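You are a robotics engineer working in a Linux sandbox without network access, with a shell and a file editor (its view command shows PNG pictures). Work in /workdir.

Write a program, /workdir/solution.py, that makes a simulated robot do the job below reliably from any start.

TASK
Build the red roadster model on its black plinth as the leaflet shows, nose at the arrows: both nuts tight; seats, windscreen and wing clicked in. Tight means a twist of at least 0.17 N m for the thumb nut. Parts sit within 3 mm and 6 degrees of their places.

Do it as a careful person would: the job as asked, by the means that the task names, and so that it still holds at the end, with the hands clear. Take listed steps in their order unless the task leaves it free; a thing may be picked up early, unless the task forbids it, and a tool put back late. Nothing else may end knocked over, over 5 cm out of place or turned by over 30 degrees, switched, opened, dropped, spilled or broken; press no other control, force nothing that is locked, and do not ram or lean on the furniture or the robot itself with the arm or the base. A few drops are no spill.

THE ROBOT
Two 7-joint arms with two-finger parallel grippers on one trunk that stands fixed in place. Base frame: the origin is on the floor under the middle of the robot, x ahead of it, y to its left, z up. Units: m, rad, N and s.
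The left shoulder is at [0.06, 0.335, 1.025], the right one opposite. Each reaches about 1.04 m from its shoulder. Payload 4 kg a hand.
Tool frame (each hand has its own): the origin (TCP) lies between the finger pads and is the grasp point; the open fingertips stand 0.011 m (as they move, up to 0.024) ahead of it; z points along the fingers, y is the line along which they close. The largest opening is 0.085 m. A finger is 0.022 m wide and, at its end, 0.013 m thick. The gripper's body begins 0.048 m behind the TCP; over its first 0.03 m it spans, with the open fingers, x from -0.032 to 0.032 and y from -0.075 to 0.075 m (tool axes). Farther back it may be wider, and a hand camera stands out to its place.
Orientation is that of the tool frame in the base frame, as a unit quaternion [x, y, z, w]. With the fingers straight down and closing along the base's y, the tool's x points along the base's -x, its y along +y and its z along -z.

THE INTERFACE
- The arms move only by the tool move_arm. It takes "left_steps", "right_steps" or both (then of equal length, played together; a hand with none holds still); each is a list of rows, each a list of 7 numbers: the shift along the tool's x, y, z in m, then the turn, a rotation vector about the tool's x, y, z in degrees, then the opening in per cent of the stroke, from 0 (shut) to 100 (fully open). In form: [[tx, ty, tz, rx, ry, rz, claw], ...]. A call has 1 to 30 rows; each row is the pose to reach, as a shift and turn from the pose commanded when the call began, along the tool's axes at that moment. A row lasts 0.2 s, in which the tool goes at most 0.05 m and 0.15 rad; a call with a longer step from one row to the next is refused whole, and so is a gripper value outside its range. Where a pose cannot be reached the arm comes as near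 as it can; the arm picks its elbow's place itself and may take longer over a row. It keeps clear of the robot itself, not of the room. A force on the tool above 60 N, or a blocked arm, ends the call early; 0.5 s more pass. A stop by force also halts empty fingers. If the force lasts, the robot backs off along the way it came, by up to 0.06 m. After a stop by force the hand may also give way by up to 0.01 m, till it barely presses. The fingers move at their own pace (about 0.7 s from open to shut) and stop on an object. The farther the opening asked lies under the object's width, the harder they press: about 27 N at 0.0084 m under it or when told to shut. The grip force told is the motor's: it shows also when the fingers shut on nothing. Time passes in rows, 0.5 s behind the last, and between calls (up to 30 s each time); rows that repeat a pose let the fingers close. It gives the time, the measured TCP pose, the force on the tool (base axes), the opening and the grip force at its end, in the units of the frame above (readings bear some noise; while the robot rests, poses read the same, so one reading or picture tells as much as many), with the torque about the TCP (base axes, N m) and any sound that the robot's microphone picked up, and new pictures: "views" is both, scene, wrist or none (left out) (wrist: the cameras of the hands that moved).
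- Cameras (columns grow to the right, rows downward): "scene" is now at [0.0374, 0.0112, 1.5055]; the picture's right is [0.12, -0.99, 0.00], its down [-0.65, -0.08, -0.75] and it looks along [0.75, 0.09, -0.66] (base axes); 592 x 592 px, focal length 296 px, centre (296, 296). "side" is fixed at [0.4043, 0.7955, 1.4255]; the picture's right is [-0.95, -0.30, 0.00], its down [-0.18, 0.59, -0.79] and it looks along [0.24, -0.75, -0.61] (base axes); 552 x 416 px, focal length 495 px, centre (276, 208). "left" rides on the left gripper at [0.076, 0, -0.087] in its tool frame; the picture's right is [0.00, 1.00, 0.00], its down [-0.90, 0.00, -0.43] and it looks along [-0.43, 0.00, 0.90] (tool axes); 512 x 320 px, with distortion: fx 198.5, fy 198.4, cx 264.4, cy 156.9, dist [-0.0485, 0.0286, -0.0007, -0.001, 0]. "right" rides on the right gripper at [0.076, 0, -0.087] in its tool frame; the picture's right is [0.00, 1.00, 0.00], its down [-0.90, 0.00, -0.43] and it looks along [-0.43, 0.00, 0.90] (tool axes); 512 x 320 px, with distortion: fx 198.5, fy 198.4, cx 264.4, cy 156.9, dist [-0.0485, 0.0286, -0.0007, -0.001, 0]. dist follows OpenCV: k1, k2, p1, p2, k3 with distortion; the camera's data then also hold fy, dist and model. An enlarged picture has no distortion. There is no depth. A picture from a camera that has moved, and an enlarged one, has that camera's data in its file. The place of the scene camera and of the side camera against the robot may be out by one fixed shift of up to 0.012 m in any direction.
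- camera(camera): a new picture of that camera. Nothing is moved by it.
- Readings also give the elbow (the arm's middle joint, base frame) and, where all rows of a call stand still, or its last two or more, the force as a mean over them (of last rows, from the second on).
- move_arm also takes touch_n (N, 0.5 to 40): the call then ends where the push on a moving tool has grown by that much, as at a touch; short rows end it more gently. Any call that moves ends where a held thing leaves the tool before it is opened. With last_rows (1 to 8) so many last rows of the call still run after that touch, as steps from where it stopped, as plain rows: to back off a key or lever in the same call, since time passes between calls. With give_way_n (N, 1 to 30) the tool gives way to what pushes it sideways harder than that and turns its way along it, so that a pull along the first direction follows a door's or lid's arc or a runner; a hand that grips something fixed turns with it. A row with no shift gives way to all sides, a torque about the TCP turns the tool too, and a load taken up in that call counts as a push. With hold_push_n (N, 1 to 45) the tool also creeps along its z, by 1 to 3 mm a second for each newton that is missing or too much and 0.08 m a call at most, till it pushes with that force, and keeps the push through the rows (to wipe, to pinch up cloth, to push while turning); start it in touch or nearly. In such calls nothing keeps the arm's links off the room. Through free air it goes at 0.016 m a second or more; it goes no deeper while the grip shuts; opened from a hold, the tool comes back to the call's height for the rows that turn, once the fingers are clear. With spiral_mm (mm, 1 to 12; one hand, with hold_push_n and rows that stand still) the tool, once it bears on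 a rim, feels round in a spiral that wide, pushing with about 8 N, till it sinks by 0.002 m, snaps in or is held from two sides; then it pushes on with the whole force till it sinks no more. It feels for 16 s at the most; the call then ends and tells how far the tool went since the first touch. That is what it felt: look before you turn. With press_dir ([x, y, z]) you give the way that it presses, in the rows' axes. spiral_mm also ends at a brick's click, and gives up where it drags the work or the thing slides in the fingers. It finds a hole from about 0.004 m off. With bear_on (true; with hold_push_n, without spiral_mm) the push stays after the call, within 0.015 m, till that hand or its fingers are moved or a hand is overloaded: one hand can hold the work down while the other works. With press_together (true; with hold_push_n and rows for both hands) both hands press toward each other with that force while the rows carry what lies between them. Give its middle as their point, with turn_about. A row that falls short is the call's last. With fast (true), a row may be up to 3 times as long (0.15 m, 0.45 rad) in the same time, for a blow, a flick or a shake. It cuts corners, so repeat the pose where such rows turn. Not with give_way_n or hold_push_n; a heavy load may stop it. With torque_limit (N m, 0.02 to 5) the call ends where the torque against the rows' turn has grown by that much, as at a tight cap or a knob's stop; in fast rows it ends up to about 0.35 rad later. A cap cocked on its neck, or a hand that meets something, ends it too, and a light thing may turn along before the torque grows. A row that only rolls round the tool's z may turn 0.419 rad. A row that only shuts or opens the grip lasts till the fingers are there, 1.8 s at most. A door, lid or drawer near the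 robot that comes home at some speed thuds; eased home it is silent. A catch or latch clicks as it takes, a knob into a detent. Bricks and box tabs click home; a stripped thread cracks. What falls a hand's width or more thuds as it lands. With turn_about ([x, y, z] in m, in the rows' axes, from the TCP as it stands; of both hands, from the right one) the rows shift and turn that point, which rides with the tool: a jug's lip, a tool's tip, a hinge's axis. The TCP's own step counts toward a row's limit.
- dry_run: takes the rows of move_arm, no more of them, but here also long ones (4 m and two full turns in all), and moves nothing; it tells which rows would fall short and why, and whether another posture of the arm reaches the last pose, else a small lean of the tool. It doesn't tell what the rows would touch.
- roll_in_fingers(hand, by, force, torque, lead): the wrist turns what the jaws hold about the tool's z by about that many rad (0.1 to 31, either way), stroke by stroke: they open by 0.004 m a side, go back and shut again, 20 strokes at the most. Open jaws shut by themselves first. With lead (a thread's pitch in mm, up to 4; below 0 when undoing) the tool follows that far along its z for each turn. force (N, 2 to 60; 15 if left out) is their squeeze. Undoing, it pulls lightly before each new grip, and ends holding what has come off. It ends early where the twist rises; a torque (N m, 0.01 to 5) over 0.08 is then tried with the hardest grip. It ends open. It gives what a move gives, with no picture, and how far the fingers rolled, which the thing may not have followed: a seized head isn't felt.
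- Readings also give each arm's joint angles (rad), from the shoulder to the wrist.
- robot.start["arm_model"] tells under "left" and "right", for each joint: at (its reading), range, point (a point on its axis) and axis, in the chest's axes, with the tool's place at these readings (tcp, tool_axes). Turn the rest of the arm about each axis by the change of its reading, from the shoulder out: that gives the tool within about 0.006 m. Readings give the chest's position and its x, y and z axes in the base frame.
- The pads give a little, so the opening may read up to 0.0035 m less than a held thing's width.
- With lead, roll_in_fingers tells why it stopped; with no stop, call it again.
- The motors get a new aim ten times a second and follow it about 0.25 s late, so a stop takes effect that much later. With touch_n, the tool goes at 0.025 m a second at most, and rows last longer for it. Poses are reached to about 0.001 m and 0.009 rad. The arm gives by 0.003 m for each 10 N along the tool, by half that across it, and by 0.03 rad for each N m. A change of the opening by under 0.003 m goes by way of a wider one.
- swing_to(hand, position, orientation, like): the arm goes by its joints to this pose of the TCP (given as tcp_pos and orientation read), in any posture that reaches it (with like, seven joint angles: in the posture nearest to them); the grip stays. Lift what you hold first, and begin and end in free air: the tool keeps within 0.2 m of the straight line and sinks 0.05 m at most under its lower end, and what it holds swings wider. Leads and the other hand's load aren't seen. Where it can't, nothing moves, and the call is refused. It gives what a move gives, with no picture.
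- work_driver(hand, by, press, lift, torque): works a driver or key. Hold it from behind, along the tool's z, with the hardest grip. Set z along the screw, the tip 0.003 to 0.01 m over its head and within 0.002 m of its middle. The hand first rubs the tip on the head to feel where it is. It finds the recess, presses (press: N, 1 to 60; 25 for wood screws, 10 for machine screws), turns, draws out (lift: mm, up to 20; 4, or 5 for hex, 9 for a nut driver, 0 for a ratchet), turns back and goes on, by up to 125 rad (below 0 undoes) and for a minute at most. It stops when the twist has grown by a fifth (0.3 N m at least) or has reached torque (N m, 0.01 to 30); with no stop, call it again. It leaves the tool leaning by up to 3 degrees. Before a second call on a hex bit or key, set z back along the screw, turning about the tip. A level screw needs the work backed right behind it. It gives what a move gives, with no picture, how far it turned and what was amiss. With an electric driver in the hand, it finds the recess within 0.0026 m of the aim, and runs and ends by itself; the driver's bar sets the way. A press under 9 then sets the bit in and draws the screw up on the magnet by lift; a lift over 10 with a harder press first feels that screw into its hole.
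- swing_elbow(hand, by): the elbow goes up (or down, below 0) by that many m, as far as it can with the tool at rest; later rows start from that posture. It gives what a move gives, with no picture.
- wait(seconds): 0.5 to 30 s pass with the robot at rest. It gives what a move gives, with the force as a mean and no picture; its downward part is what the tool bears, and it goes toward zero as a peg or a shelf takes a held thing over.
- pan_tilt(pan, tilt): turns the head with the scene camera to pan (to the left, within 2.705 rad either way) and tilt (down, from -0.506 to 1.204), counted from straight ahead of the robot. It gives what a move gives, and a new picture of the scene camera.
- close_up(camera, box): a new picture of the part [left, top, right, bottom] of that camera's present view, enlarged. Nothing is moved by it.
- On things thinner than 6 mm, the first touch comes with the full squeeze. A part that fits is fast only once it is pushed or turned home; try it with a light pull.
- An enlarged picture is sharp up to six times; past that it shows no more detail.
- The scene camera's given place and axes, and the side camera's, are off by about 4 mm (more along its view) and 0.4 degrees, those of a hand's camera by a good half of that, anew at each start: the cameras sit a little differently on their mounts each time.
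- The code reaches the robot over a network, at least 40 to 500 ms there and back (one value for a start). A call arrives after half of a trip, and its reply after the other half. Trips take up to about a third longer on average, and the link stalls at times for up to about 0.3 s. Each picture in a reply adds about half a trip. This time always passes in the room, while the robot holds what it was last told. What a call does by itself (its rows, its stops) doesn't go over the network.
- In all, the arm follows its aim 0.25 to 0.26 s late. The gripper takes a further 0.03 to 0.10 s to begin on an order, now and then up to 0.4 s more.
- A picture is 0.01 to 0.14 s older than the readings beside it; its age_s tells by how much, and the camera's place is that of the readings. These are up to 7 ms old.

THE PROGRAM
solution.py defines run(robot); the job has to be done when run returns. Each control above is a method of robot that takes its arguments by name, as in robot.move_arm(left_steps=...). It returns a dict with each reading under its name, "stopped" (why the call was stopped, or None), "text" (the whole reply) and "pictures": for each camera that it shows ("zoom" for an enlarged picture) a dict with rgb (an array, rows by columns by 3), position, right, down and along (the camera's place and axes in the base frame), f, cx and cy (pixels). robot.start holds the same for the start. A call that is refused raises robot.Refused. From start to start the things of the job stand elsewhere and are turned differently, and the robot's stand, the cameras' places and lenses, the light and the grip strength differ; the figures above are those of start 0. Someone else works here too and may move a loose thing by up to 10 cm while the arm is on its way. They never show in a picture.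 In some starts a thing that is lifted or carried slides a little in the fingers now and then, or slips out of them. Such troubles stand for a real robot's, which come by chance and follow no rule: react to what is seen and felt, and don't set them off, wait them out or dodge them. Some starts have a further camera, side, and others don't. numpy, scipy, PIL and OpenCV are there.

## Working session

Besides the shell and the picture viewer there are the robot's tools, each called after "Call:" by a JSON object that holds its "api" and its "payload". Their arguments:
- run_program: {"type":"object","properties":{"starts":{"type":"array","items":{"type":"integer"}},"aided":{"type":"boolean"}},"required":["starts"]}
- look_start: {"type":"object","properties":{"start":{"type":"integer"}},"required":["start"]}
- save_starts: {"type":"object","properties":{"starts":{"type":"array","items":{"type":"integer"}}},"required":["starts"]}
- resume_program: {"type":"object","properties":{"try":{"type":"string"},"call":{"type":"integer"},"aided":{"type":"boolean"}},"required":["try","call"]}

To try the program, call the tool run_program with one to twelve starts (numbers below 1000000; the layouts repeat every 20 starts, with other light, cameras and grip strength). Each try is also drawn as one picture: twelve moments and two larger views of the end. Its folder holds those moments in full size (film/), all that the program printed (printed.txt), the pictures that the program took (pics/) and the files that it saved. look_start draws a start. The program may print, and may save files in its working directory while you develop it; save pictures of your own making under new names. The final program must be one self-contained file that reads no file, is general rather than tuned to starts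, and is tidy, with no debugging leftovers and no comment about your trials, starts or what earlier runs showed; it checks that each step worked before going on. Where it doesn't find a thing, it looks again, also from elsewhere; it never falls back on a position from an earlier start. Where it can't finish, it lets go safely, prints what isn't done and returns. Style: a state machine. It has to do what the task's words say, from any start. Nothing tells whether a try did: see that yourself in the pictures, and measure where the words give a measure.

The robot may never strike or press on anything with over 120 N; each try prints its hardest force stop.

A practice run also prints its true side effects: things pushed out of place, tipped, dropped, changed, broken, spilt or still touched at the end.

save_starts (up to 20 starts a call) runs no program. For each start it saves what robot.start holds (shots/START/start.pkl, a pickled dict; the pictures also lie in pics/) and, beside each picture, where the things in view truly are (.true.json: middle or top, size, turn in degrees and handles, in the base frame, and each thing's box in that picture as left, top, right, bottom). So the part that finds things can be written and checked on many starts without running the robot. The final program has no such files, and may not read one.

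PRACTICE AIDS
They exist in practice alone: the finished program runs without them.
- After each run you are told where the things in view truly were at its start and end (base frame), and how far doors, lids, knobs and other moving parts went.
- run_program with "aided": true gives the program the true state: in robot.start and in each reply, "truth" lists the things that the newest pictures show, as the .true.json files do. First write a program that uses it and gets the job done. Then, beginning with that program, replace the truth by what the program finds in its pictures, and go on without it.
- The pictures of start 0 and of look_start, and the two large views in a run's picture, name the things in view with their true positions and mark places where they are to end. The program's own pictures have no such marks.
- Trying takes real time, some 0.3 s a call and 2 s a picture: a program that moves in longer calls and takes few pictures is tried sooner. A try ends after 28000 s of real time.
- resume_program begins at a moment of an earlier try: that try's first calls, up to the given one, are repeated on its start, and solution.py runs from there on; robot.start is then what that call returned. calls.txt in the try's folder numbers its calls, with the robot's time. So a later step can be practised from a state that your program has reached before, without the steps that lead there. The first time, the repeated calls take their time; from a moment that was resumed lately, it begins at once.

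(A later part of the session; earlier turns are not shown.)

```bash
cd /workdir; cat src/g_work.py src/h_eyes.py
```

```text
# ---------------------------------------------------------------------------------------------
# The workplace
# ---------------------------------------------------------------------------------------------

LOOKS_RIGHT = 0.5


@dataclass(eq=False)
class Grasp:
    """A way for an arm to take a part; `hold` is then the part's pose in the tool frame.

    `likeness` turns the part, as it is known, into the one of its like poses that this counts from.
    """
    arm: Arm
    grip: Grip
    hold: np.ndarray
    cost: float = 0.0
    cant: float = 0.0
    likeness: np.ndarray = field(default_factory=shift)

    @property
    def entry(self):
        """The tool's pose on the part as the fingers close."""
        pivot = shift(z=fingertip(self.grip.width) - 12)
        return self.likeness @ inverse(self.hold) @ pivot @ turn(x=self.cant) @ inverse(pivot)

    @property
    def opening(self):
        return min(self.grip.width + self.grip.play * (1 + abs(self.cant) / 22), FULLY_OPEN)


def cheapest(grasps):
    return sorted(grasps, key=lambda grasp: grasp.cost)


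class Workplace:
    """What is known of the things on the board, and of the room that they leave."""

    def __init__(self, robot):
        self.link = Link(robot)
        self.arms, self.head = [Arm(self.link, name) for name in ("left", "right")], Head(self.link)
        self.plinth, self.parts = roadster()
        self.stands, self.outline = {}, None

    @property
    def board(self):
        """The height of the board."""
        return (self.plinth.pose @ inverse(self.plinth.kind.rest))[2, 3]

    def other(self, arm):
        return self.arms[arm is self.arms[0]]

    def things(self, *but):
        """The shapes and poses of all known things, but for some parts."""
        known = [(part.shape, part.pose) for part in (self.plinth, *self.parts)
                 if part.known and part not in but]
        return known + [(kind.stand, pose) for kind, pose in self.stands.items()]

    def ceiling(self):
        """The height of the highest thing that no hand holds."""
        held = [part for part in self.parts if part.base in self.arms]
        return max(carry(pose, shape.hull)[:, 2].max() for shape, pose in self.things(*held))

    def spots(self):
        """Points all over the board, and how much room there is round each."""
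        corner, sides = self.outline[0], self.outline[[1, 3]] - self.outline[0]
        runs = np.array(list(itertools.product(np.linspace(0.02, 0.98, 45), repeat=2)))
        spots = corner + runs @ sides
        inward = ((0.5 - abs(runs - 0.5)) * np.linalg.norm(sides, axis=1)).min(axis=1)
        gaps = [shape.gap(carry(inverse(pose), spots + 10 * UP)) for shape, pose in self.things()]
        return spots, np.min([inward, *gaps], axis=0)

    def floor(self, part):
        """The height of the board, or of the table where a part has fallen on that."""
        beside = cv2.pointPolygonTest(self.outline[:, :2].astype(np.float32), part.centre[:2], True)
        return carry(part.pose, part.shape.hull)[:, 2].min() if beside < -15 else self.board

    def room(self, tool, opening, things, floor=None):
        """How far a hand at some pose is from the floor and from some things."""
        least = np.inf
        for shape, margin in ((fingers_shape(round(opening)), 0), (palm_shape(), 4)):
            gaps = [clearance(shape, tool, *thing) for thing in things]
            gaps.append(carry(tool, shape.hull)[:, 2].min() - (floor or self.board))
            least = min(least, min(gaps) - margin)
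        return least

    def way_free(self, tool, opening, things, floor=None, margin=0.3):
        """Whether a hand can come to a pose along its fingers."""
        return all(self.room(tool @ shift(z=-back), opening, things, floor) > margin + back / 15
                   for back in (0, 4, 8, 14, 22, 32))

    def stand_off(self, arm, tool):
        """The nearest pose behind a tool's from which the open hand can look on."""
        poses = [tool @ shift(z=-back) for back in (55, 70, 85, 100)]
        things = self.things() + self.other(arm).hand()
        return next((pose for pose in poses if self.room(pose, FULLY_OPEN, things) > 3), poses[-1])

    def travel(self, arm, goal):
        """Goes up, across above everything, and down to a goal."""
        load = [carry(part.offset, part.shape.hull) for part in self.parts if part.base is arm]
        points = np.vstack([fingers_shape(round(arm.opening)).hull, palm_shape().hull, *load])
        hanging = min((points @ pose[2, :3]).min() for pose in arm.path([goal], 40))
        level = self.ceiling() + 18 - hanging
        above = [shift(z=max(level - pose[2, 3], 0)) @ pose for pose in (arm.order, goal)]
        arm.move(*above, goal, pace=25 if load else 40, rest=2)

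    def park(self, arm):
        """Takes an arm to the side, out of the way of the other and of the head's view."""
        goal = tool_pose(arm.shoulder + (400, arm.side * 130, 0), (0, 0, 0), -arm.side * 80)
        if apart(arm.pose, goal)[0] > 20:
            arm.move(shift(z=max(goal[2, 3] - 75 - arm.pose[2, 3], 0)) @ arm.order, goal)

    def let_go(self, arm):
        """Opens a hand a little, draws it back along its fingers, and then opens it wide."""
        arm.load = 0.0
        arm.set_fingers(max(arm.opening + 5.5, arm.aim))
        clear = self.stand_off(arm, arm.order)
        if arm.move(arm.order @ shift(z=-35), pace=5, touch_n=8):
            raise Setback("the fingers catch on something")
        arm.move(clear)
        arm.set_fingers(FULLY_OPEN)

    def put_down(self, part):
        """Sets what a hand holds down where the board is barest."""
        arm, (spots, room) = part.base, self.spots()
        self.park(self.other(arm))
        low = np.vstack([carry(part.pose, part.shape.hull),
                         *(carry(pose, shape.hull) for shape, pose in arm.hand())])[:, 2].min()
        goals = (shift(*(spot - (*part.centre[:2], low))) @ arm.order
                 for spot in spots[np.argsort(-room)])
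        goal = next(filter(arm.reaches, goals), None)
        if goal is None:
            raise Setback("there is nowhere to put it down")
        self.travel(arm, shift(z=60) @ goal)
        arm.move(shift(z=-5) @ goal, pace=4, touch_n=4)
        part.forget()
        self.let_go(arm)


class Planner:
    """Finds grasps for which there is room, both where a part lies and at its seat."""

    def __init__(self, work):
        self.work = work

    def fitting_grasps(self, part):
        """The ways to hold a part in which an arm reaches its seat, with room or without."""
        rolls = (0,) if part.thread else (0, 5, 10, 15, 20, 26, 35, 45, 55)
        for (rank, grip), roll, flip, likeness, arm in itertools.product(
                enumerate(part.kind.grips), {*rolls, *(-roll for roll in rolls)}, (0, 180),
                part.kind.likenesses, self.work.arms):
            raised = -11 * np.sin(np.radians(abs(roll))) * grip.tool(0, 0)[:3, 2]
            tool = likeness @ shift(*raised) @ grip.tool(roll, flip)
            if arm.reaches(part.target @ tool):
                cost = 0.3 * rank + abs(roll) / 25 + 2 * arm.strain(part.target @ tool)
                yield Grasp(arm, grip, inverse(tool), cost)

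    def spare_grasps(self, part):
        """The ways to pick up a part, however it lies, with room or without."""
        for grip, roll, flip, likeness in itertools.product(
                part.kind.spares + part.kind.grips, range(0, 360, 15), (0, 180),
                part.kind.likenesses):
            lean = np.linalg.norm(attitude(part.pose @ likeness @ grip.tool(roll, flip))[0])
            for deeper, arm in itertools.product((8, 4, 1, -1.5), self.work.arms):
                tool = likeness @ grip.tool(roll, flip, deeper)
                if lean < 50 and arm.reaches(part.pose @ tool):
                    cost = lean / 30 - deeper / 8 + arm.strain(part.pose @ tool)
                    yield Grasp(arm, grip, inverse(tool), cost)

    def can_pick(self, part, grasp, margin=0.3):
        work, tool, floor = self.work, part.pose @ grasp.entry, self.work.floor(part)
        return (work.room(tool, grasp.grip.width, work.things(part), floor) > margin - 0.3
                and work.way_free(tool, grasp.opening, work.things(), floor, margin))

    def can_seat(self, part, grasp, margin=0.3):
        tool = part.target @ inverse(grasp.hold)
        return grasp.arm.reaches(tool) and self.work.way_free(
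            tool, grasp.grip.width + 6, self.work.things(part), margin=margin)

    def can_meet(self, part, first, second, margin=1.5):
        """Whether the second hand can come to a part and the first go, without their touching."""
        aloft = shift(z=self.work.board + 1000)
        giver, taker = aloft @ inverse(first.hold), aloft @ second.entry
        for tool, opening, still, width in ((taker, second.opening, giver, first.grip.width),
                                            (giver, first.grip.width + 6, taker, second.grip.width)):
            hand = [(fingers_shape(round(width)), still), (palm_shape(), still)]
            if not self.work.way_free(tool, opening, hand, margin=margin):
                return False
        return self.work.way_free(taker, second.opening, [(part.shape, aloft)], margin=margin - 1.5)

    def direct_grasp(self, part):
        """The easiest grasp by which one hand takes a part from where it lies to its seat."""
        choices = []
        for grasp, likeness in itertools.product(self.fitting_grasps(part), part.kind.likenesses):
            arm, grip = grasp.arm, grasp.grip
            turned = part.kind.turns == 2 and (part.pose @ likeness)[:3, 0] @ part.target[:3, 0] < 0
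            for cant in {*grip.cants, *(-cant for cant in grip.cants)}:
                choice = replace(grasp, cant=cant, likeness=likeness)
                pick = part.pose @ choice.entry
                if pick[2, 2] < -0.45 and arm.reaches(pick):
                    choice.cost += (abs(cant) / 5 + 3 * turned + arm.strain(pick)
                                    + abs(pick[1, 3] - arm.shoulder[1]) / 1000)
                    narrow = replace(choice, grip=replace(grip, play=5.0), cost=choice.cost + 2)
                    choices += [choice, narrow] if grip.play > 6 else [choice]
        return next((grasp for grasp in cheapest(choices)
                     if self.can_pick(part, grasp) and self.can_seat(part, grasp)), None)

    def relay(self, part, firsts):
        """Of some grasps, the first that the other hand can relieve; how, and at what pose."""
        seconds = [replace(grasp, likeness=likeness)
                   for grasp in cheapest(self.fitting_grasps(part)) if self.can_seat(part, grasp)
                   for likeness in part.kind.likenesses]
        for first in itertools.islice(firsts, 60):
            for second in seconds:
                if second.arm is not first.arm and self.can_meet(part, first, second):
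                    meeting = self.meeting(first, second)
                    if meeting is not None:
                        return first, second, meeting
        return None

    def first_of_two(self, part):
        """A grasp that picks a part up for the other hand to take it over."""
        firsts = (grasp for grasp in cheapest(self.spare_grasps(part)) if self.can_pick(part, grasp))
        relay = self.relay(part, firsts)
        return relay and relay[0]

    def meeting(self, first, second):
        """The pose of a part at which two hands, each from its own side, hold it most easily."""
        work, choices = self.work, []
        tools = {first.arm: inverse(first.hold), second.arm: second.entry}
        left, right = (carry(tools[arm], (0, 0, -WRIST_TO_TCP)) for arm in work.arms)
        level = turn(*bend(left - right, Y)) @ shift(*-second.entry[:3, 3])
        ahead = np.mean([arm.shoulder for arm in work.arms], axis=0) + (560, 0, 0)
        for aside, swing, roll in itertools.product((170, -170, 0), (0, 30, -30), range(0, 360, 15)):
            spot = shift(ahead[0], ahead[1] + aside, work.ceiling() + 110)
            pose = spot @ turn(z=swing) @ turn(y=roll) @ level
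            hands = [(arm, pose @ tool) for arm, tool in tools.items()]
            if all(tool[2, 2] < 0.1 and arm.reaches(tool) for arm, tool in hands):
                choices.append((sum(arm.strain(tool) + tool[2, 2] for arm, tool in hands), pose))
        return min(choices, key=lambda choice: choice[0])[1] if choices else None


# ---------------------------------------------------------------------------------------------
# Looking
# ---------------------------------------------------------------------------------------------

class Surveyor:
    """Takes the cameras where they see well, and keeps what is known of the things up to date."""

    def __init__(self, work):
        self.work = work

    def view(self, camera, points, detail):
        """A view of some points that knows what may stand in its way."""
        view = camera.look(points, detail)
        view.screens = self.work.things()
        for arm in self.work.arms:
            view.screens += arm.hand()[:1 if arm.camera is camera else 2]
        return view

    def look(self, camera, part, margin, *also):
        """A view of where a part is expected, and also of some other poses of it."""
        corners = [carry(pose, part.shape.around(margin)) for pose in (part.pose, *also)]
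        return self.view(camera, np.vstack(corners), 2.6 if part.shape.size.max() < 200 else 1.9)

    def look_over(self, camera, low, high, detail):
        """A view of the space between two corners, with its colours sorted out."""
        view = self.view(camera, list(itertools.product(*zip(low, high))), detail)
        spots, room = self.work.spots()
        view.colours = colours(view, spots[room > 12])
        return view

    def find_plinth(self):
        """Turns the head about until it sees the plinth; the arrows tell where the nose goes."""
        plinth, head = self.work.plinth, self.work.head
        for tilt, pan in itertools.product((45, 25), (0, 40, -40)):
            for guess in dark_slabs(head.turn_to(pan, tilt), *plinth.shape.size[:2]):
                views, fits = [head.camera.look(carry(guess, plinth.shape.around(30)), 1.7)], []
                for pose in (guess, guess @ turn(z=180)):
                    for reach in (10, 4, 2):
                        fit = fit_near(plinth.shape, views, pose, (9, 9, 9, 0, 0, 2), pose, reach)
                        pose = fit.pose
                    fits.append(fit)
                best = max(fits, key=lambda fit: fit.worth)
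                if best.worth > LOOKS_RIGHT:
                    return plinth.put(best.pose)
        raise Setback("the plinth is nowhere to be seen")

    def calibrate_hands(self):
        """Looks at the plinth from several sides with each hand, to learn how its camera sits."""
        work, plinth, views = self.work, self.work.plinth, []
        mounts, fit = [arm.camera.mount for arm in work.arms], Body(plinth.shape, plinth.pose)
        for arm in work.arms:
            work.park(work.other(arm))
            ends = sorted(carry(plinth.pose, [(80, 0, 0), (-80, 0, 0)]),
                          key=lambda end: np.linalg.norm(end - arm.shoulder))
            for end, twist, tilt in ((0, -100, 32), (1, -30, -15), (0, 40, 8), (1, 110, 32)):
                yaw = heading(ends[end] - arm.shoulder) + arm.side * twist
                poses = (arm.vantage(ends[end], yaw, less, 255, yaw) for less in range(tilt, -60, -4))
                pose = next(filter(arm.reaches, poses), None)
                if pose is None:
                    continue
                work.travel(arm, pose)
                corners = carry(plinth.pose, plinth.shape.around(12 if views else 30))
                views.append(self.view(arm.camera, corners, 1.7))
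                if len(views) == 1:
                    fit = fit_around(plinth.shape, views, plinth.pose, (5, 5, 5, 0, 0, 2),
                                     plinth.pose, (26, 26, 16, 0, 0, 2))
                else:
                    slack = Slack(10, 10, 10, 0, 0, 2)
                    fit = Body(plinth.shape, plinth.pose, (slack, plinth.pose))
                    for reach in (7, 2):
                        align([fit], views, [slack, *mounts], reach)
                plinth.put(fit.pose)
        if fit.worth < LOOKS_RIGHT:
            raise Setback("the hands' cameras don't make out the plinth")

    def calibrate_head(self):
        """Sets the head's camera by the plinth as the hands saw it, and finds the board."""
        work, plinth, camera = self.work, self.work.plinth, self.work.head.camera
        view = self.look(camera, plinth, 30)
        found = fit_around(plinth.shape, [view], plinth.pose, (9, 9, 9, 0, 0, 1), plinth.pose,
                           (26, 26, 0, 0, 0, 0))
        camera.mount.x = as_step(inverse(view.start) @ plinth.pose @ inverse(found.pose) @ view.pose)
        for reach in (4, 2):
            align([Body(plinth.shape, plinth.pose)], [view], [camera.mount], reach)
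        surroundings = carry(plinth.pose, plinth.shape.around((400, 400, 0)))
        work.outline = board_outline(camera.look(surroundings, 0.8), plinth)

    def take_stock(self):
        """Checks with the head that the loose parts lie as known, and looks for the missing."""
        work = self.work
        for arm in work.arms:
            work.park(arm)
        low, high = work.outline.min(axis=0), work.outline.max(axis=0)
        view = self.look_over(work.head.camera, low - (30, 30, 0), high + (30, 30, 60), 1.6)
        for part in work.parts:
            if part.known and not part.fitted:
                fit = self.measure_lying(part, [view], 3)
                if fit.count > 60 and fit.score < (0.3 if part.kind.stand else LOOKS_RIGHT):
                    part.forget()
        while True:
            missing, view.screens = [part for part in work.parts if not part.known], work.things()
            for kind, fit in find_upright({part.kind: 0 for part in missing}, view, low, high):
                part = next((part for part in missing if part.kind is kind and not part.known), None)
                if part and not crowded(fit.shape, fit.pose, view, 3):
                    part.put(fit.pose @ kind.rest)
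                    if kind.stand:
                        work.stands[kind] = fit.pose
                    view.screens = work.things()
            if not any(part.known for part in missing):
                return

    def likely_places(self, part):
        """Where a missing part may lie: as the head finds it, as last seen, or at an odd blot."""
        work = self.work
        self.take_stock()
        places = [part.centre] if part.known else []
        places += [] if part.last_seen is None else [part.last_seen]
        part.forget()
        yield from places
        for arm in work.arms:
            work.park(arm)
        low, high = work.outline.min(axis=0) - (60, 400, 0), work.outline.max(axis=0) + (40, 400, 0)
        view = self.look_over(work.head.camera, low, high, 1.0)
        shape = part.shape if part.kind in work.stands else part.kind.laid_out
        odd = grown(unexplained(view, shape, 1.0), 4).astype(np.uint8)
        _, _, sizes, middles = cv2.connectedComponentsWithStats(odd)
        shares = sizes[:, 2:4].max(axis=1) / part.shape.size.max()
        odd = view.on_level(middles[(shares > 0.5) & (shares < 2.2)], work.board + 10)
        odd = odd[np.all((odd >= low)[:, :2] & (odd <= high)[:, :2], axis=1)]
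        origin = places[-1] if places else work.plinth.centre
        yield from odd[np.argsort(np.linalg.norm(odd - origin, axis=1))[:5]]

    def look_for(self, part, place):
        """Looks round a place from two sides, and tells whether the part is there."""
        work, views, eye = self.work, [], None
        point = np.r_[place[:2], work.board + 20]
        arm = min(work.arms, key=lambda arm: np.linalg.norm(point - arm.shoulder))
        low, high = point - (70, 70, 30), point + (70, 70, 70)
        rim = np.array([0.5, 0.5, 0]) * part.shape.size.max()
        work.park(work.other(arm))
        while len(views) < 2 and self.step_aside(arm, point, eye, work.things()):
            views.append(self.look_over(arm.camera, low - rim, high + rim, 2.2))
            eye = arm.camera.pose[:3, 3]
        if not views:
            return False
        fit = self.measure_seated(part, views, part.target)
        if fit.worth < 0.65:
            fit = max(fit, find_anyhow(part.kind, views, low, high), key=lambda fit: fit.worth)
        if fit.worth > LOOKS_RIGHT:
            part.put(part.kind.righted(fit.pose))
        return part.known

    def step_aside(self, arm, point, eye, things):
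        """Takes a camera to where it adds most to an eye's view of a point, if there is room."""
        choices = []
        for twist, tilt in itertools.product(range(-120, 121, 20), range(-40, 41, 10)):
            yaw = heading(point - arm.shoulder) + twist
            pose = arm.vantage(point, yaw, tilt, 250, yaw)
            if arm.reaches(pose):
                place = (pose @ arm.camera.eye)[:3, 3]
                spread = 0 if eye is None else np.linalg.norm(bend(place - point, eye - point))
                hidden = any(shape.hides(carry(inverse(at), [point]), carry(inverse(at), place))
                             for shape, at in things)
                choices.append((hidden + arm.strain(pose) / 2 + abs(tilt) / 200
                                - min(spread / 45, 1), pose))
        return self.take_first_free(arm, choices)

    def witness(self, arm, part):
        """Takes a free hand to where it sees from the side how the other one fits a part."""
        holder, choices = self.work.other(arm), []
        pose = part.target @ shift(z=part.depth)
        point, screens = carry(pose, part.shape.centre), self.work.things(part) + holder.hand()
        for swing, tilt in itertools.product(range(-60, 61, 15), (62, 48)):
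            bearing = arm.side * 90 + swing
            tools = [arm.vantage(point, bearing, tilt, 310, bearing + way * skew, -way * 0.65)
                     for way in (1, -1) for skew in (90, 60)]
            tool = min(filter(arm.reaches, tools), key=arm.strain, default=None)
            if tool is not None:
                place = (tool @ arm.camera.eye)[:3, 3]
                seen = part.shape.edges_seen(pose, place, screens).weight.sum()
                sights = unit([place - point, holder.camera.pose[:3, 3] - point])
                gain = np.log(np.linalg.norm(np.cross(*sights)) ** 2 * seen + 1)
                choices.append((arm.strain(tool) / 2 + 0.2 * (swing / 60) ** 2 - gain, tool))
        return self.take_first_free(arm, choices)

    def take_first_free(self, arm, choices):
        """Goes to the cheapest of some (cost, pose) that is clear of everything."""
        work = self.work
        for _, pose in sorted(choices, key=lambda choice: choice[0]):
            hand = carry(pose, np.vstack([fingers_shape(FULLY_OPEN).hull, palm_shape().skin]))
            gaps = [shape.gap(carry(inverse(at), hand)).min() for shape, at in work.other(arm).hand()]
            if (hand[:, 2].min() > work.board + 75 and min(gaps) > 70
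                    and work.room(pose, FULLY_OPEN, work.things()) > 5):
                work.travel(arm, pose)
                return True
        return False

    def measure_lying(self, part, views, leeway, swing=0):
        """Fits a part within some mm of where it is expected, or swung round from there."""
        pivot = shift(*part.centre)
        pose = pivot @ turn(z=swing) @ inverse(pivot) @ part.pose
        yaw = 0 if part.thread else min(np.degrees(2 * leeway / part.shape.size.max()), 20)
        tilt = 0.8 if part.kind.stand else 0.4
        return fit_around(part.shape, views, pose, (3, 3, 0.4, tilt, tilt, yaw), pivot,
                          (leeway, leeway, 0, 0, 0, yaw))

    def locate(self, part, views):
        """Measures a part where it lies, and those of its neighbours that show as well."""
        swings = (0, 180) if part.kind.turns == 1 else (0,)
        fit = max((self.measure_lying(part, views, 12, swing) for swing in swings),
                  key=lambda fit: fit.worth)
        if fit.worth < LOOKS_RIGHT:
            part.forget()
            raise Setback("it isn't where it was")
        part.put(fit.pose)
        for other in self.work.parts:
            if other.known and other.base is None and other is not part:
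                pivot = shift(*other.centre)
                fit = fit_near(other.shape, views, other.pose, (1, 1, 0.1, 0, 0, 0.5), pivot)
                if fit.count > 150 and fit.score > 0.65:
                    other.put(fit.pose)

    def measure_held(self, part, views):
        """Fits a part that may have slid or turned in the fingers."""
        arm = part.base
        pivot = arm.pose @ shift(z=fingertip(arm.opening) - 8)
        fit = fit_around(part.shape, views, part.pose, (3, 0.5, 3, 0.8, 4, 0.8), pivot,
                         (15, 0, 15, 0, 14, 0))
        if fit.worth < LOOKS_RIGHT - 0.05:
            raise Setback("it can't be made out in the fingers")
        return fit

    def measure_seated(self, part, views, pose):
        """Fits a part that should rest on the car in about some pose."""
        return fit_around(part.shape, views, pose, (2, 2, 3, 2, 2, 2),
                          pose @ shift(*part.shape.centre), (3, 3, 8, 0, 0, 0))

    def measure_car(self, part, views, fit):
        """Fits the car and, against it, a part that is on its way there."""
        bodies, slacks = {}, []
        for each in (self.work.plinth, *self.work.parts):
            if each.host is None:
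                slack, start, joints = Slack(1, 1, 0.3, 0.03, 0.03, 0.3), each.pose, []
            elif each.fitted and each is not part:
                slack = Slack(0.3, 0.3, 0.3, 0.15, 0.15, 0.3)
                start, joints = bodies[each.host].start @ each.seat, bodies[each.host].joints
            else:
                continue
            bodies[each] = Body(each.shape, start, (slack, start), *joints)
            slacks.append(slack)
        for view in views:
            slacks.append(Slack(0.35, 0.35, 0.35, 0, 0, 0))
            view.joints.append((slacks[-1], shift()))
        align([fit, *bodies.values()], views, [*slacks, *(slack for slack, _ in fit.joints)], 2.0)
        for each, body in bodies.items():
            each.put(body.pose, each.host)
        part.put(fit.pose, part.base)
        return bodies
```

```bash
cd /workdir; cat dev/log.py dev/short.py dev/tail.py dev/sl.py dev/build.py
```

```text
# ---- development only: logging
import pickle, time, sys, os
np.set_printoptions(precision=2, suppress=True, linewidth=200)
DEV = dict(n=0, calls=0, tag='', t0=time.time())
def overlay(view, items, name):
    im = np.ascontiguousarray(np.clip(view.rgb, 0, 255).astype(np.uint8))
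    for k, (shape, pose) in enumerate(items):
        e = view.edges(shape, pose)
        if not len(e.index): continue
        for p, r in zip(view.project(carry(pose, e.points)), e.rim):
            cv2.circle(im, tuple(int(round(a * 16)) for a in p), 8, ((0, 255, 0) if r else (0, 200, 255)) if k == 0 else (255, 0, 255), -1, cv2.LINE_AA, 4)
    cv2.imwrite(name + '.jpg', im[..., ::-1])
def shape_name(s):
    for k, v in DEV.get('shapes', {}).items():
        if v is s: return k
    return 'palm' if s is palm_shape() else float(2 * np.abs(s.solids[0].points[:, 1]).min())
def dump_view(view, name, **extra):
    pickle.dump(dict(png=cv2.imencode('.png', np.clip(view.rgb, 0, 255).astype(np.uint8))[1], given=view.start, mount=step(view.joints[0][0].x),
                     f=view.f, centre=view.centre, screens=[(shape_name(s), p) for s, p in view.screens], **extra), open(name + '.pkl', 'wb'))
_call = Link.call
def _logged(self, control, **k):
    r = _call(self, control, **k); DEV['calls'] += 1; DEV['time'] = r.get('time_s', 0)
    if control not in ('close_up', 'camera', 'pan_tilt'):
        side = k.get('hand') or ('left' if 'left_steps' in k else 'right')
        odd = [l for l in r['text'].splitlines() if not l.startswith(('left_', 'right_', 'chest', 'head', 'time_s', 'left joints', 'right joints'))]
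        odd = [l.replace("the force on the tool changed by as much as was asked; the commanded pose now lies on the row's line, as far along as the tool got", 'TOUCH') for l in odd]
        opts = ' '.join('%s=%s' % (a, b) for a, b in k.items() if not a.endswith('_steps') and a not in ('hand', 'press_dir'))
        F = np.array(r[side + '_contact_force']); job = DEV.get('job'); h = ''
        if job and job.part.base in job.work.arms and abs(job.part.height) < 30 and job.part.off_seat(job.part.height) < 10: h = 'gap %s' % as_step(inverse(job.part.target) @ job.part.pose)
        loud = odd or opts or np.linalg.norm(F) > 2.5
        print('   %s#%d %s %s' % (' ' if loud else '.', DEV['calls'], side[0], opts), (1000 * np.array(r[side + '_tcp_pos'])).round(1), 'F', F, 'M', r[side + '_moment'], 'open %.1f' % (1000 * r[side + '_opening']), h, *odd)
    return r
Link.call = _logged
def note(views, body, prior, pivot, others=(), **extra):
    DEV['n'] += 1; name = 'f%03d_%s' % (DEV['n'], DEV['tag'].replace(' ', '_'))
    for k, v in enumerate(views):
        if v.rgb.shape[1] > 1300 and getattr(v, 'dumped', None): continue
        overlay(v, [(body.shape, body.pose), *others], name + '_%d' % k)
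        if not getattr(v, 'dumped', None): dump_view(v, name + '_%d' % k, pose=body.pose, prior=prior, pivot=pivot, shape=shape_name(body.shape), **extra); v.dumped = name
    print('  %s %s %.2f/%d moved' % (name, shape_name(body.shape), body.score, body.count), as_step(inverse(pivot) @ body.pose @ inverse(prior) @ pivot))
_around = fit_around
def fit_around(shape, views, pose, spread, pivot, leeway):
    f = _around(shape, views, pose, spread, pivot, leeway)
    if leeway[0] != 3 or leeway[2] or f.score < 0.65: note(views, f, pose, pivot, spread=spread, leeway=leeway)
    return f
_anyhow = find_anyhow
def find_anyhow(kind, views, low, high):
    f = _anyhow(kind, views, low, high); note(views, f, shift(), shift(), low=low, high=high, anyhow=True); return f
_car = Surveyor.measure_car
def _measure_car(self, part, views, body):
    before, prior = self.work.plinth.pose, body.pose; bodies = _car(self, part, views, body)
    note(views, body, prior, prior, [(b.shape, b.pose) for b in bodies.values()])
    print('    car moved', as_step(inverse(before) @ self.work.plinth.pose)[:3], 'vs target', as_step(inverse(part.target) @ body.pose), 'off %.1f' % part.off_seat(part.height if part.base else 0),
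          'low', ['%s %.2f/%d' % (p.name, b.score, b.count) for p, b in bodies.items() if b.count > 40 and b.score < 0.55])
    return bodies
Surveyor.measure_car = _measure_car
_stock = Surveyor.take_stock
def _take_stock(self):
    before = {p: p.pose for p in self.work.parts if p.known}; _stock(self)
    print('  stock: missing', [p.name for p in self.work.parts if not p.known], 'changed', [(p.name, p.centre.round().tolist(), round(heading(p.pose[:3, 0]))) for p in self.work.parts if p.known and before and not p.fitted and (p not in before or apart(before[p], p.pose)[0] > 3)])
Surveyor.take_stock = _take_stock
def _state(name):
    method = getattr(Job, name)
    def logged(self):
        DEV['job'] = self; w = self.work
        if 'shapes' not in DEV:
            DEV['shapes'] = {p.kind.name: p.shape for p in (w.plinth, *w.parts)}
            DEV['shapes'].update({p.kind.name + ' stand': p.kind.stand for p in w.parts if p.kind.stand})
        if name != 'choose': print(' >', name, '#%d' % DEV['calls'], '%.0fs' % DEV.get('time', 0), '%.0fs real' % (time.time() - DEV['t0']))
        DEV['tag'] = self.part.name + '_' + name
        try: nxt = method(self)
        except Setback as e: DEV.setdefault('setbacks', []).append('%s/%s: %s' % (self.part.name, name, str(e)[:60])); raise
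        if name == 'choose':
            print('==', self.part.name, '->', nxt.name, '%.0fs real' % (time.time() - DEV['t0']))
            if nxt is State.APPROACH:
                g = self.grasp; print('   grasp', g.arm.name, 'cost %.2f' % g.cost, g.grip.at, 'play', g.grip.play, 'cant', g.cant, 'lean', attitude(self.part.pose @ g.entry)[0].round(), attitude(self.part.target @ inverse(g.hold))[0].round())
        if name == 'survey': print('   plinth', as_step(w.plinth.pose), [a.camera.mount.x for a in w.arms])
        return nxt
    setattr(Job, name, logged)
for _s in State:
    if _s is not State.DONE: _state(_s.name.lower())
# dev: a short build that feels for the seats of the last parts
_sink = Job.sink
def sink(self):
    part = self.part
    if part.name in ('wing', 'roll hoop', 'windscreen'):
        arm = part.base
        for k in range(4):
            before = part.height; arm.move(self.over_seat(0, 0, -14), pace=1.0, touch_n=4)
            if before - part.height < 0.4: break
        arm.press(-UP, 8)
        if part.clicks and not self.clicked(): arm.press(-UP, 13)
        print('   SEAT', part.name, part.height)
        if part.height < 5: part.seat = part.seat @ shift(z=part.height)
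        return part.height < 1.5
    return _sink(self)
def run(robot):
    job = Job(robot)
    if round(robot.start['head pan, tilt'][0], 3) in (0.026, 0.166):
        Job.sink = sink; survey = Job.survey
        def short(self):
            nxt = survey(self); w = self.work; first = [w.parts[k] for k in (0, 3, 8, 13, 14, 15)]
            w.parts = first + [p for p in w.parts if p not in first]; return nxt
        Job.survey = short; choose = Job.choose
        Job.choose = lambda self: State.INSPECT if self.work.parts[5].fitted else choose(self)
    job.run()
_run = run
def run(robot):
    import contextlib, traceback
    with open('log.txt', 'w', buffering=1) as f, contextlib.redirect_stdout(f):
        try: _run(robot)
        except Exception: traceback.print_exc(file=f)
    print(''.join(open('log.txt').readlines()[-1:])[-200:], DEV.get('setbacks', [])[:6], '%.0fs real' % (time.time() - DEV['t0']))
"""sl.py log [from] [to] [-a]: part of a log; quiet moves only with -a"""
import sys
a=[x for x in sys.argv[1:] if x!='-a']; on=len(a)<2
for l in open(a[0]):
    if len(a)>1 and l.startswith('== '+a[1]): on=True
    elif len(a)>2 and on and l.startswith('== '+a[2]): break
    if on and ('-a' in sys.argv or not l.startswith('   .')): print(' '.join(l.replace('[ ','[').split())[:230].replace('[ ','['))
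"""python3 dev/build.py [tail files...]: concatenates src/* (and dev tails) into solution.py"""
import sys,glob,re
def source():
    s=''
    for f in sorted(glob.glob('/workdir/src/[a-z]_*')):
        t=open(f).read()
        if f.endswith('.tpl'): t=t.replace('$','')
        s+=t
    return s
if __name__=='__main__':
    s=source()
    for f in sys.argv[1:]: s+='\n\n'+open('/workdir/dev/'+f).read()
    compile(s,'solution.py','exec'); open('/workdir/solution.py','w').write(s); print(len(s.splitlines()),'lines')
```

```bash
cd /workdir; python3 dev/build.py log.py short.py tail.py
```

```text
2321 lines
```

Call:
{"api": "run_program", "payload": {"starts": [2,3]}}

```text
start 2: the simulator could not run this start; take another

start 3: the program ran to its end; ended at 587 s after 314 calls; force stops 0; side effects: none; picture: runs/015_start3/film.png
truly, at the start (base frame, m): model floor pan middle [0.743, 0.04, 0.764], turned -90.0 degrees; model wheel set middle [0.606, 0.394, 0.77], turned -90.0 degrees; model wheel set middle [0.766, 0.394, 0.77], turned -90.0 degrees; model centre console middle [0.629, -0.21, 0.761], turned -90.0 degrees; model dashboard middle [0.733, -0.176, 0.769], turned -90.0 degrees; model bonnet middle [0.563, 0.29, 0.763], turned -90.0 degrees; model rear deck middle [0.656, 0.29, 0.763], turned -90.0 degrees; left model flank middle [0.836, 0.208, 0.773], turned -90.0 degrees; right model flank middle [0.838, -0.128, 0.773], turned -90.0 degrees; model roll hoop middle [0.746, 0.29, 0.768], turned -90.0 degrees; model seat middle [0.559, -0.185, 0.774], turned -90.0 degrees; model seat middle [0.559, -0.253, 0.774], turned -90.0 degrees; thumb nut middle [0.556, -0.32, 0.753], turned -90.0 degrees; thumb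 nut middle [0.618, -0.32, 0.753], turned -90.0 degrees; model windscreen middle [0.733, -0.246, 0.766], turned -90.0 degrees; model rear wing middle [0.733, -0.315, 0.765], turned -90.0 degrees
truly, at the end (base frame, m): model floor pan middle [0.598, 0.041, 0.782], turned -90.0 degrees; model wheel set middle [0.606, 0.394, 0.77], turned -90.0 degrees; model wheel set middle [0.766, 0.394, 0.77], turned -90.0 degrees; model centre console middle [0.629, -0.21, 0.761], turned -90.0 degrees; model dashboard middle [0.598, 0.064, 0.791], turned -90.0 degrees; model bonnet middle [0.563, 0.29, 0.763], turned -90.0 degrees; model rear deck middle [0.598, -0.053, 0.806], turned -90.0 degrees; left model flank middle [0.836, 0.208, 0.773], turned -90.0 degrees; right model flank middle [0.838, -0.128, 0.773], turned -90.0 degrees; model roll hoop middle [0.599, -0.007, 0.821], turned -90.0 degrees; model seat middle [0.559, -0.185, 0.774], turned -90.0 degrees; model seat middle [0.559, -0.253, 0.774], turned -90.0 degrees; thumb nut middle [0.556, -0.32, 0.753], turned -90.0 degrees; thumb nut middle [0.618, -0.32, 0.753], turned -90.0 degrees; model windscreen middle [0.598, 0.061, 0.822], turned -89.0 degrees; model rear wing middle [0.598, -0.087, 0.822], turned -90.0 degrees
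Not done: front wheel set, rear wheel set, centre console, left seat, right seat, bonnet, front nut, rear nut, left flank, right flank
 ['windscreen/approach: it lies otherwise than planned', "windscreen/check: it isn't in its seat"] 1016s real
```

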